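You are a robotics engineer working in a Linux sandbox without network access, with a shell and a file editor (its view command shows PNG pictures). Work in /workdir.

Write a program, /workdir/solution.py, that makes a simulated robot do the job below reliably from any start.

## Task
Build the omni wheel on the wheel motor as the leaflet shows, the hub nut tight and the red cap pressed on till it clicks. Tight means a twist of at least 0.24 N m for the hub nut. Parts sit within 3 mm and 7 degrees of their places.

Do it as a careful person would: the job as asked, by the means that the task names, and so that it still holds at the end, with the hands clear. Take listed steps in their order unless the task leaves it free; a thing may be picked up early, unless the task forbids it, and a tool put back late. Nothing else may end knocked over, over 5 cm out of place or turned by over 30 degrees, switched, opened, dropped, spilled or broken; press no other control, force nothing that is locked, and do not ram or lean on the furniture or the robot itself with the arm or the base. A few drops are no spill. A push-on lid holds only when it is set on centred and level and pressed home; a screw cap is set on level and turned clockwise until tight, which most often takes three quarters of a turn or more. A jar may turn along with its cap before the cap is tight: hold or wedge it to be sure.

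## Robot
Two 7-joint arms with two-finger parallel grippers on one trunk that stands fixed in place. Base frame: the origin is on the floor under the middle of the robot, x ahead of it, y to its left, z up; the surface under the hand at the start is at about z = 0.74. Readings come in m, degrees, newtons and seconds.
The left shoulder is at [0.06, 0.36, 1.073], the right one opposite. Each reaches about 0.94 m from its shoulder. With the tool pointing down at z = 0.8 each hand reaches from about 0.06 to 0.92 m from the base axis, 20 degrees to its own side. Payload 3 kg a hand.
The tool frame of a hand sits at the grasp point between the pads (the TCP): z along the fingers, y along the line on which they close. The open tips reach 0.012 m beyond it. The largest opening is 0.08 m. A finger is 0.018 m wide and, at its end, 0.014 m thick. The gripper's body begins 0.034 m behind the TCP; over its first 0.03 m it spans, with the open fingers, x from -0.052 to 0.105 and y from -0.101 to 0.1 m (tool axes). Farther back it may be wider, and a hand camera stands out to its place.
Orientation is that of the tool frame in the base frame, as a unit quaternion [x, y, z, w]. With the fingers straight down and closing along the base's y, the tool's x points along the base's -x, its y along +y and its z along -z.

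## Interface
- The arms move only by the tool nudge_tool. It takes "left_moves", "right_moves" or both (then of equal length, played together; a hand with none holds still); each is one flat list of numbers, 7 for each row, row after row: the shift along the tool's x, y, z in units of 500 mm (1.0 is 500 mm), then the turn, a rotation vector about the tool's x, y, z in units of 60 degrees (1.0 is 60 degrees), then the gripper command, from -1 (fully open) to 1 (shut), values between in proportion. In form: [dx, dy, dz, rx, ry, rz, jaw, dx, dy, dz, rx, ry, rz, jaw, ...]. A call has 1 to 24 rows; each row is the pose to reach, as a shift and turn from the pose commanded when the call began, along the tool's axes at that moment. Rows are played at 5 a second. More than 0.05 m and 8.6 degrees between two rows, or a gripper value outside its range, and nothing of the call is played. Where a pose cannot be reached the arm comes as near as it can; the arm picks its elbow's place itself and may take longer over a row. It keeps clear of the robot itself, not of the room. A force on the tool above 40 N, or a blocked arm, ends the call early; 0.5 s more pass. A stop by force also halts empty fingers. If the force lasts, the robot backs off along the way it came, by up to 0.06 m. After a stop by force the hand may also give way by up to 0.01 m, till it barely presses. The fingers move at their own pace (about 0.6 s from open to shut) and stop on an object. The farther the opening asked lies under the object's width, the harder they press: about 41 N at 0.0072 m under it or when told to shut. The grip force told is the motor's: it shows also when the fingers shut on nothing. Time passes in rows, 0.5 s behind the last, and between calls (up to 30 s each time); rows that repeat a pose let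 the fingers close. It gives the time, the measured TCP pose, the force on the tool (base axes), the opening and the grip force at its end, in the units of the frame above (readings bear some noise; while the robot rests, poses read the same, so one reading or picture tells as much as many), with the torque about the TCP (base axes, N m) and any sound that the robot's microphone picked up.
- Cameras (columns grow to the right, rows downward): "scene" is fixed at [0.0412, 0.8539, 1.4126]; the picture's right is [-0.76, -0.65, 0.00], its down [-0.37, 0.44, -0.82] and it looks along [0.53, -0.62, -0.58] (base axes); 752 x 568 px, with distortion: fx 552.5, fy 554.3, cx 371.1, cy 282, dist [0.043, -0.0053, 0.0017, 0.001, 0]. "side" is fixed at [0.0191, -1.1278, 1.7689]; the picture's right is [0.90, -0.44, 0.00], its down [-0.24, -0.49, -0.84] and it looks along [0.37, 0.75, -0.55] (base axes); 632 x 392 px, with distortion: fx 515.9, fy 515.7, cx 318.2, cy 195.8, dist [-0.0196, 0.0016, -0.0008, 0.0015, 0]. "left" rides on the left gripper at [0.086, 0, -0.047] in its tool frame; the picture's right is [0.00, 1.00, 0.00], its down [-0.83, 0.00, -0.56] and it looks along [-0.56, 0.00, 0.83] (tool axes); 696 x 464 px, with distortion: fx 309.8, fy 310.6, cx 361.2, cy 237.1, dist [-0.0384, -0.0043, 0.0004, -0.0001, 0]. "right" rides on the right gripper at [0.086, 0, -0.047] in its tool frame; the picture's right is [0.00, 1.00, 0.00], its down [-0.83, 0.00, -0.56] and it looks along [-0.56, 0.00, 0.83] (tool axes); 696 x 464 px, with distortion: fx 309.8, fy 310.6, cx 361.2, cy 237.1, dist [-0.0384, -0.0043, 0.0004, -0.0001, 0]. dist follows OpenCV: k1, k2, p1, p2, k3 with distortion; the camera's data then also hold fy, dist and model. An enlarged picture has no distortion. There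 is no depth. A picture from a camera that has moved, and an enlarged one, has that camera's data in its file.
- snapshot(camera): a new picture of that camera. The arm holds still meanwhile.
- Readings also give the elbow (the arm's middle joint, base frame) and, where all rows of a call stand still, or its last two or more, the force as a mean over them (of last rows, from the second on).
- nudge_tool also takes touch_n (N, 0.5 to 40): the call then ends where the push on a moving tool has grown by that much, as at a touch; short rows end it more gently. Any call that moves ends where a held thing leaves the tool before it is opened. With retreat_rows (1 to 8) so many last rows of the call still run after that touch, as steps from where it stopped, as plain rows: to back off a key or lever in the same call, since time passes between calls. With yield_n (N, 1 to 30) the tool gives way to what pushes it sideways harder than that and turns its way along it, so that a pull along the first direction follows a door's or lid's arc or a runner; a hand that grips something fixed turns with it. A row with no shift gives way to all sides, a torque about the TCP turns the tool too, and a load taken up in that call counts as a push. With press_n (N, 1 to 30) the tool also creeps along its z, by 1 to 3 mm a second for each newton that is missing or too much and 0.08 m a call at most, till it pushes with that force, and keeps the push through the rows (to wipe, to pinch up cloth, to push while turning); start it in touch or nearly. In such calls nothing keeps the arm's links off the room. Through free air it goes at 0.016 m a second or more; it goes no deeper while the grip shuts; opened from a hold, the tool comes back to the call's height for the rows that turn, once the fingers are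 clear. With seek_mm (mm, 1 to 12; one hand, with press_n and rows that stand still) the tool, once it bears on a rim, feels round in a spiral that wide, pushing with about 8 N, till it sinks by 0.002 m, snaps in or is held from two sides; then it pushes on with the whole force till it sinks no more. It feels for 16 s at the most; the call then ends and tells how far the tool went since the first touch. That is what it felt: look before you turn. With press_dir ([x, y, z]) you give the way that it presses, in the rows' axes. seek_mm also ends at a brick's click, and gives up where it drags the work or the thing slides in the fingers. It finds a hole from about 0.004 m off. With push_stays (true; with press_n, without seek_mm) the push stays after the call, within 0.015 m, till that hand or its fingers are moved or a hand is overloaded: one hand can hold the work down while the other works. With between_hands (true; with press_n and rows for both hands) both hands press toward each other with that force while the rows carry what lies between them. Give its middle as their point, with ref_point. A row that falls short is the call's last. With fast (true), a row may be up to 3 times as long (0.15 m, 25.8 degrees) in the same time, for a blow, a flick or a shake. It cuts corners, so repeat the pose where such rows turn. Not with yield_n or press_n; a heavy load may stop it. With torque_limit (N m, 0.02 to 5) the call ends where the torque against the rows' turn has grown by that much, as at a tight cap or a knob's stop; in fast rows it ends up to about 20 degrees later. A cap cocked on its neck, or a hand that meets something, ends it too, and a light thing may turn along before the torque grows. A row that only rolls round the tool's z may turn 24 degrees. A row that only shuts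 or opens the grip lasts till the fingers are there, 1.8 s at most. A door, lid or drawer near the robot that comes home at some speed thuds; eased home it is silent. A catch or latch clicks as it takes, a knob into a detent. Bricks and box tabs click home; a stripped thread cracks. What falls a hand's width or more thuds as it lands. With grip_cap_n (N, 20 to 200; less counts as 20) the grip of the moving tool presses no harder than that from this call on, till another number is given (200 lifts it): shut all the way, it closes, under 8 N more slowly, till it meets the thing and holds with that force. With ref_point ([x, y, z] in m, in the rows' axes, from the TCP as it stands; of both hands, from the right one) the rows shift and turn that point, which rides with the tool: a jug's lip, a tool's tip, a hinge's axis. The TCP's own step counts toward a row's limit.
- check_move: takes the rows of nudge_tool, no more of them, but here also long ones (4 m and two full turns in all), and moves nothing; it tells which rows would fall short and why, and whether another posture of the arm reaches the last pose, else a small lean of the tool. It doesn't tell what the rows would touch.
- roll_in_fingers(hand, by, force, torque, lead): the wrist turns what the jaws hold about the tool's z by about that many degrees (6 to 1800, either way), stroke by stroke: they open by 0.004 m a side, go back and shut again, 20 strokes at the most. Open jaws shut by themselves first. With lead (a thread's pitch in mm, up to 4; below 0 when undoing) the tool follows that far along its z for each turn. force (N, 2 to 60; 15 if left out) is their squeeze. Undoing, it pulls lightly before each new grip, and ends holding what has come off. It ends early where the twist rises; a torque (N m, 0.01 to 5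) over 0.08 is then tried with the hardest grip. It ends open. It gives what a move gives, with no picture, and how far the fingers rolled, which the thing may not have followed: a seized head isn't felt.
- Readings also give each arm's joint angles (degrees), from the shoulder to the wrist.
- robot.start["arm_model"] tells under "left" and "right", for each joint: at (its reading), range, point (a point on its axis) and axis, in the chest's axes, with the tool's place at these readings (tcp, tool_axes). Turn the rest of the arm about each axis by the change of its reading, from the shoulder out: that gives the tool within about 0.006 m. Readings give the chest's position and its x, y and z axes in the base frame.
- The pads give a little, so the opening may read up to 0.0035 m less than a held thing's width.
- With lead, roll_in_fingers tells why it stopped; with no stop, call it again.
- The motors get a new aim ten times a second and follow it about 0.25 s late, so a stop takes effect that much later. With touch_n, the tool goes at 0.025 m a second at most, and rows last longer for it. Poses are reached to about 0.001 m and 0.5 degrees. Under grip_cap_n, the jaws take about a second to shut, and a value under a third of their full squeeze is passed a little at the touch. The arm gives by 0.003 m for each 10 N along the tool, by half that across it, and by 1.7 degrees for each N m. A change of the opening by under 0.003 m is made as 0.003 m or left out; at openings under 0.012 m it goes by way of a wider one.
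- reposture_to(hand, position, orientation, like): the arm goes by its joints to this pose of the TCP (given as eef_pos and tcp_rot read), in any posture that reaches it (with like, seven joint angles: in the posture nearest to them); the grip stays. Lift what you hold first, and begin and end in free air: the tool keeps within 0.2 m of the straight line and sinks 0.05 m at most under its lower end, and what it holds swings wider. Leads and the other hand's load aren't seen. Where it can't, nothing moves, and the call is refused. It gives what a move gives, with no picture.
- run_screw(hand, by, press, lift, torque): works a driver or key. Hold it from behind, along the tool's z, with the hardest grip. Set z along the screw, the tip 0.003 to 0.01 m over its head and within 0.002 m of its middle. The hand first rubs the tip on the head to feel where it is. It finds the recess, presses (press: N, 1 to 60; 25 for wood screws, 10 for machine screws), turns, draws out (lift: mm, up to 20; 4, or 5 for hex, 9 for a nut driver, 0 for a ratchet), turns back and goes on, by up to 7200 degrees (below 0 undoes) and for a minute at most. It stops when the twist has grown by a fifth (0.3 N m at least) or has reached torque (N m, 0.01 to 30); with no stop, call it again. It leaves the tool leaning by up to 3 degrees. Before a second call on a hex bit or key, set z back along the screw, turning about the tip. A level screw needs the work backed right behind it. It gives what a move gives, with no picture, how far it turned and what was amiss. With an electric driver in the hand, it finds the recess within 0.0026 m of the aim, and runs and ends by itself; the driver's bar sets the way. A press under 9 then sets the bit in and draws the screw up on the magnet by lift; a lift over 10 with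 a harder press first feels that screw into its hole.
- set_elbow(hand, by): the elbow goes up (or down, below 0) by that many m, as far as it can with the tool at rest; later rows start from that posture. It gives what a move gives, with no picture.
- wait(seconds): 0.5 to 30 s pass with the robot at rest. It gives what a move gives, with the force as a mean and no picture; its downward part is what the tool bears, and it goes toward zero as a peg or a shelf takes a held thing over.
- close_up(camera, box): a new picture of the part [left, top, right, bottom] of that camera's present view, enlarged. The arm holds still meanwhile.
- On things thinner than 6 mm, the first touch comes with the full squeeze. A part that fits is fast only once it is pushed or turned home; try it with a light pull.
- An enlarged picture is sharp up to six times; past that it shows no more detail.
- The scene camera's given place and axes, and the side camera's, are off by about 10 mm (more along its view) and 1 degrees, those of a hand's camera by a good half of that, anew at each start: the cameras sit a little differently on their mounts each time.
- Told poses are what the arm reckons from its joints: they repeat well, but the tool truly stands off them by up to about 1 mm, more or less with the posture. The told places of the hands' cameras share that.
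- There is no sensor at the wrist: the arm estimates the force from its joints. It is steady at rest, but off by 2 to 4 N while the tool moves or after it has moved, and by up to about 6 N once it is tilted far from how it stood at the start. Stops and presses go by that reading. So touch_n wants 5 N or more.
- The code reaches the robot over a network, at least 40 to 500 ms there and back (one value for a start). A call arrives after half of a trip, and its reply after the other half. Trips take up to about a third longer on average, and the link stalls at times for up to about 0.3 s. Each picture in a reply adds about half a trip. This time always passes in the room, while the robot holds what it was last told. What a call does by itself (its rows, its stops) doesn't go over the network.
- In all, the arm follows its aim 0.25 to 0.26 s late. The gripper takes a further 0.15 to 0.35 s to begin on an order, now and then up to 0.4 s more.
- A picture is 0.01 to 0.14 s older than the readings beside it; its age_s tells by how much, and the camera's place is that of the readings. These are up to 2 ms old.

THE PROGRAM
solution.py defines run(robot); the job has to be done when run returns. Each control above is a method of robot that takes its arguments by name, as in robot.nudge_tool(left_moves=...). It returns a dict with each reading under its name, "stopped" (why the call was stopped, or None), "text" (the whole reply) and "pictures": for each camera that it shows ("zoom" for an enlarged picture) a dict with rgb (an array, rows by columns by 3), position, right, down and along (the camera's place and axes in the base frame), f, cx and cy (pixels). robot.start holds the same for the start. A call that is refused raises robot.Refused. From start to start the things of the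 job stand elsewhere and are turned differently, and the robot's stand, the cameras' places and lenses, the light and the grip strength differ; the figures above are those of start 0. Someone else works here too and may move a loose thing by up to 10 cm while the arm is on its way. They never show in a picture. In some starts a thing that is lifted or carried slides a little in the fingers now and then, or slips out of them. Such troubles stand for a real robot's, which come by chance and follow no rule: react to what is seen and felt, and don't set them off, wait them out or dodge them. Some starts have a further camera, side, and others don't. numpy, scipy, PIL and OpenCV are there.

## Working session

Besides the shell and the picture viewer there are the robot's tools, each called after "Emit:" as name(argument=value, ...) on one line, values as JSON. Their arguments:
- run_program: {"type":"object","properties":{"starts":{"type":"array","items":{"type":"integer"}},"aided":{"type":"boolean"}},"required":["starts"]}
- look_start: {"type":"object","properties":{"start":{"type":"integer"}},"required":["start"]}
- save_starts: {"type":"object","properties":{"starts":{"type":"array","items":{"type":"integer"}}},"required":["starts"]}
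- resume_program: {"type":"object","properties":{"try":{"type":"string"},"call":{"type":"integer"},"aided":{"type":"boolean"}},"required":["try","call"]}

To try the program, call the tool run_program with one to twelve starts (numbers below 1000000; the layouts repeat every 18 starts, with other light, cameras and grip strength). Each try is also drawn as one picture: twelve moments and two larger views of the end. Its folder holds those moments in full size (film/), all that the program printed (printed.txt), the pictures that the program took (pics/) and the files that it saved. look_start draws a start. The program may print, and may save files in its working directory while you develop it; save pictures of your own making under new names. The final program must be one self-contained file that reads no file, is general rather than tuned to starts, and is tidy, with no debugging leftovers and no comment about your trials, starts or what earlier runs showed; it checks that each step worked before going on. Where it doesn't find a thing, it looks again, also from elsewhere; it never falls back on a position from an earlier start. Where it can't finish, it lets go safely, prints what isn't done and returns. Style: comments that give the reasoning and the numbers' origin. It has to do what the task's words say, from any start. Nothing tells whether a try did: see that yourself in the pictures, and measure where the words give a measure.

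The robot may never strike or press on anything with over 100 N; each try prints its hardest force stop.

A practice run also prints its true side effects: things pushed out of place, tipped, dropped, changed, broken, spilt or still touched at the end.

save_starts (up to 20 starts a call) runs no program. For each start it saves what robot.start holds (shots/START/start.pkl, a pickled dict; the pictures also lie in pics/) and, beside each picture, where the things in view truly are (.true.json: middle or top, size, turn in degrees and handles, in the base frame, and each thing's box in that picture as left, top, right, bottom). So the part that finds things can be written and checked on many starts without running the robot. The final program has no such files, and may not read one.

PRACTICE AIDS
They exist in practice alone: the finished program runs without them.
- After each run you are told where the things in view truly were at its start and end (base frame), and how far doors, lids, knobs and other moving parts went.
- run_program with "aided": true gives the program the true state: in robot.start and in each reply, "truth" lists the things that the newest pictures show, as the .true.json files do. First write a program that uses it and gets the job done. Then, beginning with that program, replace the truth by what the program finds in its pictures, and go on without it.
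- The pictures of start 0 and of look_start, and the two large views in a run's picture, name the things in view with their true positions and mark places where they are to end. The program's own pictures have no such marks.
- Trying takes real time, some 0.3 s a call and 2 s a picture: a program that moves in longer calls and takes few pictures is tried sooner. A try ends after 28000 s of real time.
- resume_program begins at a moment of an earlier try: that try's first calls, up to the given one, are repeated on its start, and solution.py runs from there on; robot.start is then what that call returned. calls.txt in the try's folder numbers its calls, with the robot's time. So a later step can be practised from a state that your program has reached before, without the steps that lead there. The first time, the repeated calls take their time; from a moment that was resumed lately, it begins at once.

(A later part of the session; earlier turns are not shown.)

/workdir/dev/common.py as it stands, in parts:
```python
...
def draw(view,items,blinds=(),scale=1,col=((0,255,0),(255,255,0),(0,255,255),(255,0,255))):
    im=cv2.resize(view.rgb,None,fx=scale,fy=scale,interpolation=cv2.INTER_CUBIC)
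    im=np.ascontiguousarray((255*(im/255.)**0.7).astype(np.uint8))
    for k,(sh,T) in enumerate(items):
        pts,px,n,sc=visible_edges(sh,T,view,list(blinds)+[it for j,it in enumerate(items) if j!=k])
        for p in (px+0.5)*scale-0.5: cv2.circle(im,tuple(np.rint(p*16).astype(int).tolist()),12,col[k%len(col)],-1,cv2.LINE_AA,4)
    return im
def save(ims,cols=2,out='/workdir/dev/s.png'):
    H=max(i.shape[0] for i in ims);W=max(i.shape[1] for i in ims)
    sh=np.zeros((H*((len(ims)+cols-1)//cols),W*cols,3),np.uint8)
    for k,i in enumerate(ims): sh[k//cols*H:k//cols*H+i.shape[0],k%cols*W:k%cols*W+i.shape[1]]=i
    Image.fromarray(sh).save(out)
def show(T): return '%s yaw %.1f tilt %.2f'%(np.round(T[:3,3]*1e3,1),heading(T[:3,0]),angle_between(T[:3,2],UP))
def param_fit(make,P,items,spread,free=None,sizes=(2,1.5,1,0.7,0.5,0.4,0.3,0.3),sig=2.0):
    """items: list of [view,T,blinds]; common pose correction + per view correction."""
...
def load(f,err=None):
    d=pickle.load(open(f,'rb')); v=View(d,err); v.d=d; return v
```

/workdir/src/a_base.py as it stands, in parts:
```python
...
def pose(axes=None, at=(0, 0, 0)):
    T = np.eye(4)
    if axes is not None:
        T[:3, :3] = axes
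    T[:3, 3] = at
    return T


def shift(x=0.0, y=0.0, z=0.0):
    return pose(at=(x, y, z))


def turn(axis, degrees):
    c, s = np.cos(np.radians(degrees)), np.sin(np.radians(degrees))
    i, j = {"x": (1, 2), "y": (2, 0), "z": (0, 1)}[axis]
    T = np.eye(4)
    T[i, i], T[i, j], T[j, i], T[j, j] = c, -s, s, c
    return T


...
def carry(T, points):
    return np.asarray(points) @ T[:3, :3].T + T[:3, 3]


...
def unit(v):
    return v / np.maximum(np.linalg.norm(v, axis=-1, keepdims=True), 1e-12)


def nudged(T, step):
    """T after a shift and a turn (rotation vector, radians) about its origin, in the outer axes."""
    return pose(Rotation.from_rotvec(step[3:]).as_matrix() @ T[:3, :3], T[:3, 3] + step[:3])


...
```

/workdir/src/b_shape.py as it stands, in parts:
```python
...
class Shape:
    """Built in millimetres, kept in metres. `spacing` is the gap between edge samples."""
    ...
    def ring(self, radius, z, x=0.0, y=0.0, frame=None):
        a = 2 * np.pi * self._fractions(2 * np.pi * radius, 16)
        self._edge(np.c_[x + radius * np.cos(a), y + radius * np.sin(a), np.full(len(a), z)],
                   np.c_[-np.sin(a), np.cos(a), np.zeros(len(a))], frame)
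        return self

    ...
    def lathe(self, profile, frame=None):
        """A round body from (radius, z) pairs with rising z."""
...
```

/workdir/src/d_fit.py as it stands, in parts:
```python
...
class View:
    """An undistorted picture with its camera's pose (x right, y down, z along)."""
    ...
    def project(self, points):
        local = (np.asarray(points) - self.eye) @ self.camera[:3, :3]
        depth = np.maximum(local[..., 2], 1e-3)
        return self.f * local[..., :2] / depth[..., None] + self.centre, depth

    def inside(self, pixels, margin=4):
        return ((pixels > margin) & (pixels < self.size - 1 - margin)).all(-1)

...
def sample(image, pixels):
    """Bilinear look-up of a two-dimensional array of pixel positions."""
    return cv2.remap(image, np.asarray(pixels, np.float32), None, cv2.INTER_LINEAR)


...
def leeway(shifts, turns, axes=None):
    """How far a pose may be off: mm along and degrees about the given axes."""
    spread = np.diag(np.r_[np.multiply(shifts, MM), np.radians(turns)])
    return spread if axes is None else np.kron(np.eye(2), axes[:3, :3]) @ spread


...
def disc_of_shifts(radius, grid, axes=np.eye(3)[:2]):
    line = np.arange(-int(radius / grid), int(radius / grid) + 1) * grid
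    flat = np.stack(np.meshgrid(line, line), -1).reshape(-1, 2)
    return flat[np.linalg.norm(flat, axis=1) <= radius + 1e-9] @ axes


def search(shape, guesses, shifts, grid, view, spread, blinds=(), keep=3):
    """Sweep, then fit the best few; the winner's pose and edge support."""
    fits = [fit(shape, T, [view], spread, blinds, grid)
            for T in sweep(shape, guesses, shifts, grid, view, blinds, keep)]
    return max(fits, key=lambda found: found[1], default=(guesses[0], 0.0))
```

View /workdir/dev/s.png

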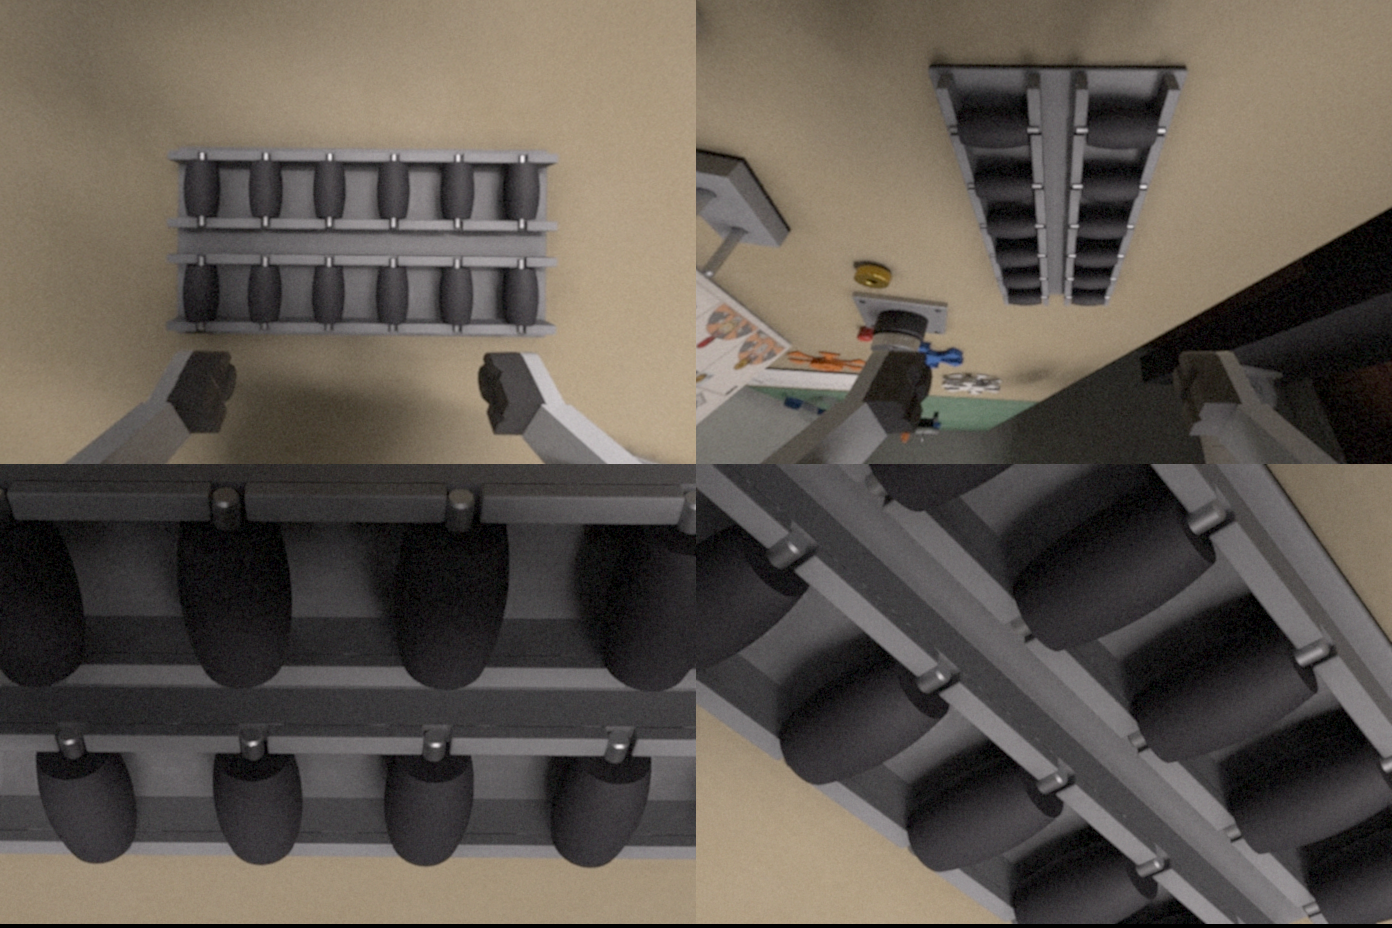

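```bash
cd /workdir; cat > dev/geo3.py <<'E'
exec(open('/workdir/dev/common.py').read())
ER=nudged(np.eye(4),np.r_[np.array([1.5,-2.76,-1.97])*1e-3,np.radians([0.127,-0.104,-0.293])])
EL=nudged(np.eye(4),np.r_[np.array([0.42,-2.88,-2.81])*1e-3,np.radians([0.32,-0.217,-0.275])])
D='runs/003_start0/'
def roller(P):
    h=P['half']; r=lambda t:P['r0']+(P['r1']-P['r0'])*t*t
    s=Shape(1.5).lathe([(r(t),t*h) for t in np.linspace(-1,1,7)])
    s.lathe([(P['pr'],-P['pl']),(P['pr'],-h)]).lathe([(P['pr'],h),(P['pr'],P['pl'])])
    for e in (-1,1): s.ring(P['r1'],e*h).ring(P['pr']-.3,e*P['pl'])
    return s
def rack(P):
    s=Shape(4).box(-P['w'],P['w'],-P['l'],P['l'],0,P['b'],(0,P['b']))
    for row in (-1,1):
        for e in (-1,1):
            x=row*P['row']+e*P['rail']; s.box(x-P['t'],x+P['t'],-P['l'],P['l'],P['b'],P['top'],(P['top'],))
        for k in range(6): s.add(roller(P),shift(row*P['row']*MM,(k-2.5)*P['pitch']*MM,P['z']*MM)@turn('y',90))
    return s
P=dict(half=17.5,r0=11,r1=9,pr=2.4,pl=24,w=63,l=126,b=5,row=34,rail=21.5,t=2.6,top=20,pitch=42,z=19.3)
T=shift(.5783,-.0675,.74)@turn('z',18)
items=[[load(D+f'{n}.pkl',ER),T,[]] for n in ('rack0','rack1','rack2','rack3','rackz0','rackz1','rackz2','rackz3')]
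P=param_fit(rack,P,items,leeway([3,3,.3],[.01,.01,2]),sig=1)
ims=[draw(items[i][0],[(rack(P),items[i][1])]) for i in (3,6)]
def block(P):
    s=Shape(2).box(-P['l'],P['l'],-P['w'],P['w'],0,P['h'],(0,P['m'],P['h']))
    for x in (-1,1):
        F=shift(x*P['p']*MM); s.lathe([(P['r'],P['h']),(P['r'],P['top']-P['c'])],F).ring(P['r'],P['top']-P['c'],frame=F).ring(P['rt'],P['top'],frame=F).ring(P['hr'],P['h'],frame=F)
    return s
P=dict(l=40,w=18,h=20,m=3.5,p=20,r=4,top=60,c=1.3,rt=2.8,hr=4.5)
T=shift(.8185,-.024,.74)@turn('z',91)
D='runs/004_start0/'
items=[[load(D+f'{n}.pkl',ER),T,[]] for n in ('dowz0','dowz1','dowz2')]
P=param_fit(block,P,items,leeway([3,3,.3],[.01,.01,2]),sizes=(3,3,2,2,1,1,.5,.3,.3))
ims+=[draw(items[i][0],[(block(P),items[i][1])]) for i in (2,)]
def spacer(P): return Shape(1.5).lathe([(P['r'],0.5),(P['r'],P['h']-.5)]).ring(P['r'],P['z0']).ring(P['rt'],P['h']).ring(P['hole'],P['h']-P['d'])
P=dict(r=13,h=10,z0=.5,rt=12.7,hole=6.5,d=0.5)
v=load(D+'spz0.pkl',ER)
T,sc=search(spacer(P),[shift(.775,-.16,.74)],disc_of_shifts(.04,.002),.002,v,leeway([3,3,.1],[0,0,0])); print(show(T),sc)
items=[[load(D+f'spz{n}.pkl',ER),T,[]] for n in range(4)]
P=param_fit(spacer,P,items,leeway([3,3,.3],[0,0,0]))
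ims+=[draw(items[i][0],[(spacer(P),items[i][1])]) for i in (0,)]
save(ims)
def ray(v,u,w): return unit(v.camera[:3,:3]@[*((np.array([u,w])-v.centre)/v.f),1])
def tri(*obs):
    A=0;b=0
    for v,u,w in obs:
        d=ray(v,u,w); P=np.eye(3)-np.outer(d,d); A=A+P; b=b+P@v.eye
    return np.linalg.solve(A,b).round(4)
D='runs/003_start0/'
m2=load(D+'m2.pkl',EL); mz7=load(D+'mz7.pkl',EL)
print(tri((m2,779-696,647-464),(mz7,56,1321-1134)),tri((m2,1044-696,866-464),(mz7,638,1326-1134)))
j=json.load(open('runs/002_start0/pics/001_zoom.json')); j['rgb']=np.zeros((567,752,3),np.uint8); sc=View(j); sd=load(D+'hand2.pkl')
print(tri((sc,66,161),(sd,1186-752,171)),tri((sc,523,15),(sd,1362-752,280)),tri((sc,273,550),(sd,1097-752,346)))
E
python3 dev/geo3.py
```

```text
{'half': 17.97, 'r0': 10.94, 'r1': 8.66, 'pr': 2.03, 'pl': 23.58, 'w': 65.65, 'l': 129.01, 'b': 4.63, 'row': 33.86, 'rail': 22.09, 't': 3.02, 'top': 20.36, 'pitch': 41.83, 'z': 18.86}
   [577.  -68.4 740.4] yaw 17.8 tilt 0.03 0.66
   [577.3 -68.3 739.7] yaw 17.8 tilt 0.07 0.70
   [577.4 -68.5 739.4] yaw 17.8 tilt 0.07 0.66
   [577.6 -68.4 739.4] yaw 17.8 tilt 0.08 0.66
   [577.2 -68.  740.4] yaw 17.8 tilt 0.02 0.68
   [577.3 -68.  740.2] yaw 17.8 tilt 0.07 0.79
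   [577.1 -68.3 739.9] yaw 17.9 tilt 0.05 0.76
   [577.4 -68.6 740. ] yaw 17.8 tilt 0.05 0.73
{'l': 42.03, 'w': 19.74, 'h': 19.3, 'm': 4.22, 'p': 21.88, 'r': 3.96, 'top': 59.64, 'c': 1.5, 'rt': 2.98, 'hr': 4.86}
   [817.3 -25.8 740. ] yaw 91.1 tilt 0.03 0.91
   [817.4 -25.5 740. ] yaw 91.1 tilt 0.06 0.85
   [817.4 -26.  739.8] yaw 91.1 tilt 0.01 0.92
[ 792.  -163.9  740. ] yaw 0.0 tilt 0.00 0.5166666666666667
{'r': 13.95, 'h': 8.99, 'z0': 0.2, 'rt': 13.97, 'hole': 6.41, 'd': 0.22}
   [ 793.  -162.9  739.9] yaw -0.0 tilt 0.00 0.99
   [ 793.1 -163.   739.9] yaw 0.0 tilt 0.00 0.98
   [ 792.9 -162.7  740.1] yaw -0.0 tilt 0.01 0.92
   [ 793.1 -162.8  739.9] yaw -0.0 tilt 0.00 0.98
[ 0.9161 -0.0224  0.7441] [0.9154 0.398  0.7445]
[1.0737 0.4128 1.0016] [ 1.0736 -0.012   1.0071] [0.924  0.4056 0.7272]
```

View /workdir/dev/s.png

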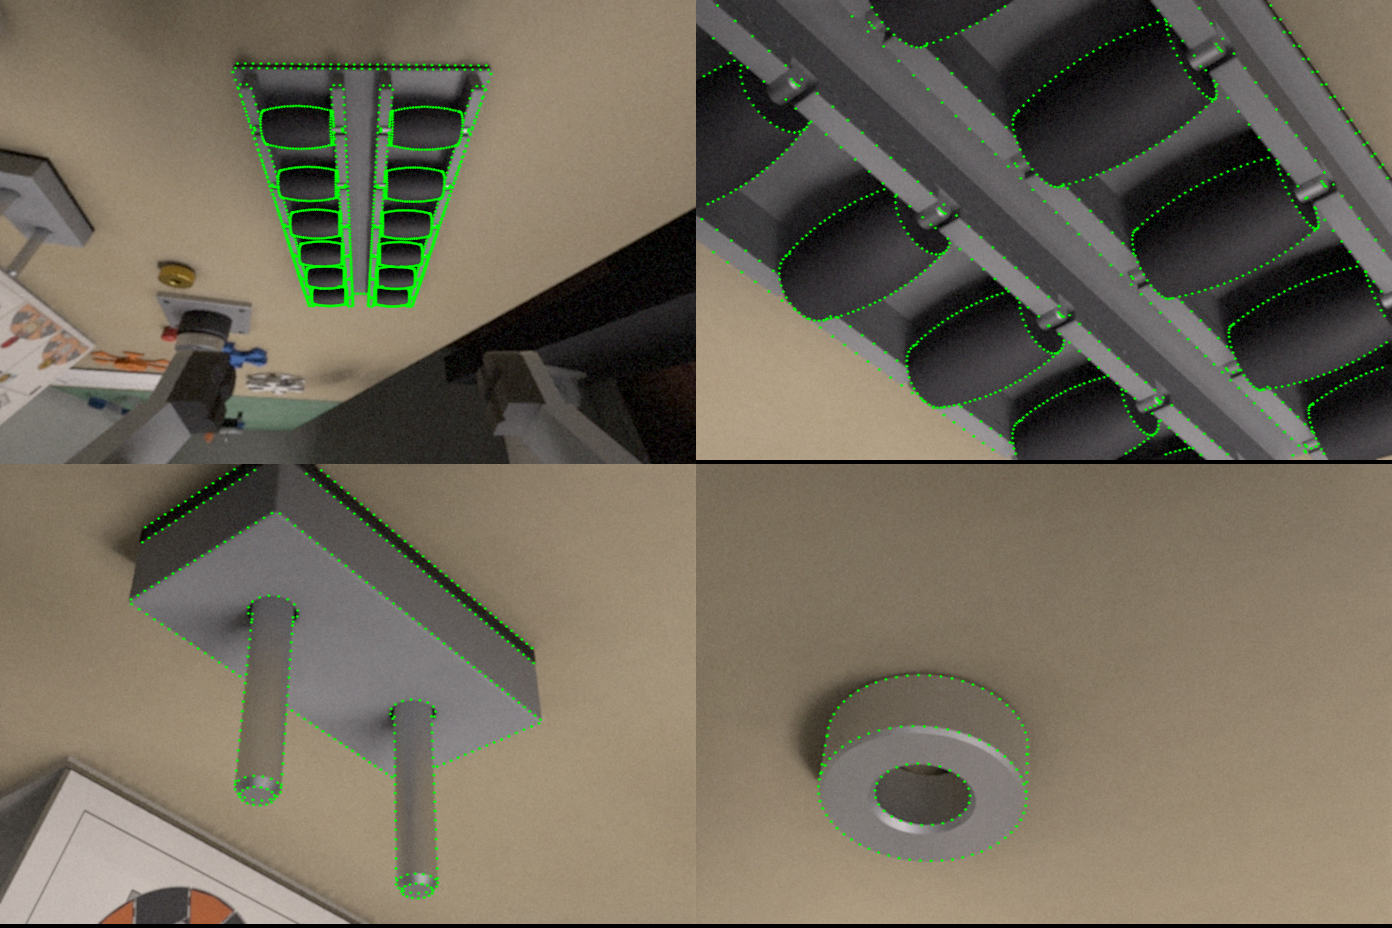

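```bash
cd /workdir; cat > dev/geo4.py <<'E'
exec(open('/workdir/dev/common.py').read())
ER=nudged(np.eye(4),np.r_[np.array([1.5,-2.76,-1.97])*1e-3,np.radians([0.127,-0.104,-0.293])])
MOUNT=shift(.0858,0,-.0467)@turn('y',-34.24)@turn('z',90)
def ray(v,u,w): return unit(v.camera[:3,:3]@[*((np.array([u,w])-v.centre)/v.f),1])
def tri(*obs):
    A=0;b=0
    for v,u,w in obs:
        d=ray(v,u,w); P=np.eye(3)-np.outer(d,d); A=A+P; b=b+P@v.eye
    return (np.linalg.solve(A,b)*1e3).round(1)
D='runs/004_start0/'
a=load(D+'fz20.pkl'); b=load(D+'fa.pkl')
print(inv(pose(a.d['R'],a.d['p']))@a.told, MOUNT)
a.camera=shift(y=.01)@MOUNT@ER; b.camera=shift(y=.04)@MOUNT@ER
for n,p,q in [('pad top in',(249,1063),(1076,1002)),('bound top',(160,1063),(938,1001)),('outer top',(119,1063),(880,1000)),('knee',(76,1206),(757,1200)),('bound bot',(128,1205),(831,1201)),('rear',(240,1290),(1035,1322)),('diag out',(63,1206),(738,1201)),('diag in',(140,1206),(849,1204)),('diag in far',(164,1298),(928,1330))]:
    print(n,tri((a,p[0],p[1]-920),(b,q[0]-696,q[1]-920)))
def br(v): return (255*np.clip(cv2.GaussianBlur(v.rgb,(0,0),1)/170.,0,1)**0.5).astype(np.uint8)
save([br(load(D+n+'.pkl')) for n in ('fb','fz40')])
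E
python3 dev/geo4.py
```

```text
[[-0.0009 -0.8278 -0.5611  0.0862]
 [ 1.      0.0004 -0.0021  0.    ]
 [ 0.002  -0.5611  0.8278 -0.0471]
 [ 0.      0.      0.      1.    ]] [[ 0.     -0.8267 -0.5627  0.0858]
 [ 1.      0.      0.      0.    ]
 [ 0.     -0.5627  0.8267 -0.0467]
 [ 0.      0.      0.      1.    ]]
pad top in [ 4.9 -0.1 13.5]
bound top [ 7.7 -9.4 11.4]
outer top [  7.8 -13.9  11.4]
knee [  8.1 -14.3  -4.3]
bound bot [ 7.9 -9.5 -4.1]
rear [-8.9 -0.1 -4.2]
diag out [  8.1 -15.5  -4.4]
diag in [ 7.5 -8.4 -4.1]
diag in far [-9.4 -8.  -4.7]
```

View /workdir/dev/s.png

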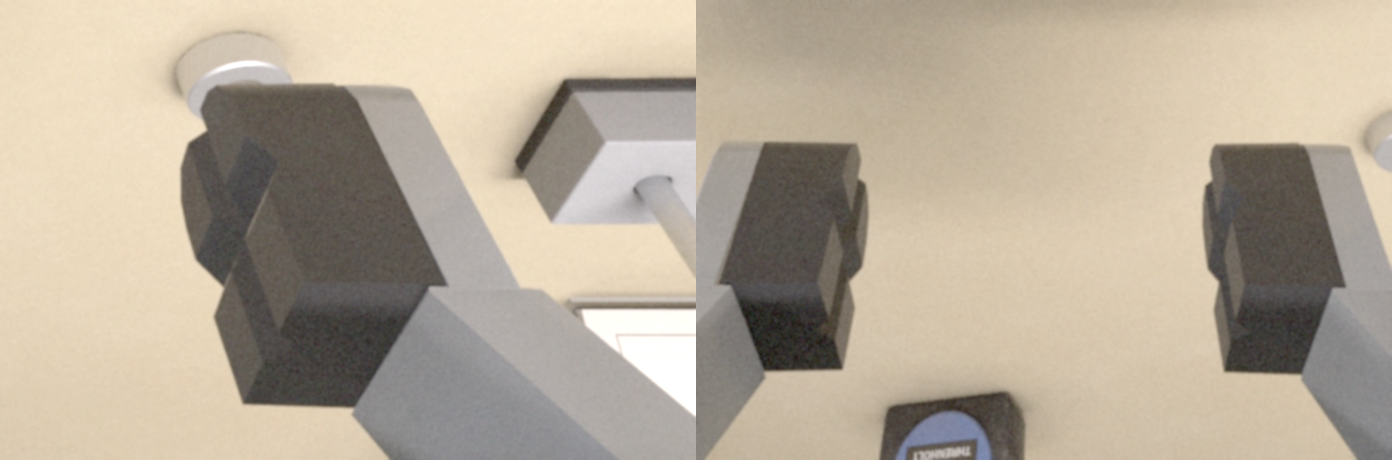

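```bash
cd /workdir; cat > dev/t.py <<'E'
exec(open('/workdir/dev/common.py').read())
import collections
out=collections.defaultdict(list)
def feat(v):
    l=np.log(cv2.GaussianBlur(v.rgb.astype(np.float32),(0,0),1)+6)
    return np.dstack([l[...,0]-l[...,1],l[...,2]-l[...,1],l.mean(2)])
for s in range(18):
    d=pickle.load(open(f'shots/{s}/start.pkl','rb'))
    for h in ('left','right'):
        v=View(d['pictures'][h]); F=feat(v)
        g=np.stack(np.meshgrid(np.arange(.35,.85,.01),np.arange(-.4,.5,.01),[.74]),-1).reshape(-1,3)
        px=v.project(g)[0]; px=px[v.inside(px)]; A=sample(F,px[None])[0]; ref=np.median(A,0); out['table'].append(ref); out['mad'].append(np.median(abs(A-ref),0))
        things=json.load(open(f'shots/{s}/pics/000_{h}.true.json'))['things']
        if s==0: things+=[dict(name='nut',centre=[.7365,.0693,.753],r=.011),dict(name='cap',centre=[.7745,.2715,.755],r=.004),dict(name='spacer',centre=[.793,-.163,.749],r=.01),dict(name='motor',centre=[.7155,.1895,.748],r=.047),dict(name='block',centre=[.8175,-.026,.76],r=.01)]
        for t in things:
            a=np.arange(12)*np.pi/6; r=t.get('r',.02 if 'plate' in t['name'] else .003)
            px=v.project(np.array(t['centre'])+np.c_[r*np.cos(a),r*np.sin(a),0*a+(.006 if 'plate' in t['name'] else 0)])[0]
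            if v.inside(px).all(): out[t['name']].append(np.median(sample(F,px[None])[0],0)-ref)
for k,a in out.items(): a=np.array(a); print(k,len(a),np.median(a,0).round(2),a.min(0).round(2),a.max(0).round(2))
E
python3 dev/t.py
```

```text
table 36 [ 0.1  -0.26  4.54] [ 0.02 -0.35  4.4 ] [ 0.17 -0.21  4.77]
mad 36 [0.01 0.01 0.1 ] [0.   0.01 0.05] [0.01 0.02 0.16]
blue star plate 9 [-0.58  0.79 -0.27] [-0.66  0.68 -0.52] [-0.37  0.82 -0.25]
white star plate 10 [-0.09  0.21  0.54] [-0.09  0.2   0.13] [-0.08  0.22  0.68]
orange star plate 20 [ 0.58 -0.59 -0.28] [ 0.53 -0.68 -0.47] [ 0.6  -0.4  -0.18]
rubber roller 329 [-0.09  0.28 -1.01] [-0.12  0.18 -1.97] [-0.04  0.31  0.03]
drive dowel 36 [-0.1   0.24 -0.31] [-0.12  0.03 -0.56] [-0.01  0.26 -0.03]
nut 2 [ 0.17 -0.77 -0.77] [ 0.17 -0.78 -0.82] [ 0.17 -0.76 -0.73]
cap 2 [ 0.55  0.1  -0.44] [ 0.15  0.08 -0.58] [ 0.95  0.12 -0.3 ]
spacer 2 [-0.08  0.18 -0.47] [-0.08  0.17 -0.49] [-0.07  0.18 -0.45]
motor 2 [-0.09  0.23 -0.2 ] [-0.09  0.22 -0.24] [-0.09  0.23 -0.16]
block 2 [-0.11  0.26 -0.07] [-0.11  0.25 -0.09] [-0.1   0.26 -0.04]
```

```bash
cd /workdir; cat > dev/t.py <<'E'
exec(open('/workdir/dev/common.py').read())
EL=nudged(np.eye(4),np.r_[np.array([0.42,-2.88,-2.81])*1e-3,np.radians([0.32,-0.217,-0.275])])
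ims=[]
T=shift(.9157,.1878,.7443)@turn('y',-60)
g=np.stack(np.meshgrid(np.arange(230,-230,-.67),np.arange(310,-10,-.67)),-1); P=np.dstack([g[...,1],g[...,0],0*g[...,0]])*MM
for v in (load('runs/003_start0/m7.pkl',EL),load('runs/003_start0/a0.pkl',EL)):
    ims.append(sample(v.rgb,v.project(carry(T,P))[0]))
save(ims)
E
python3 dev/t.py
```

```text
(no output)
```

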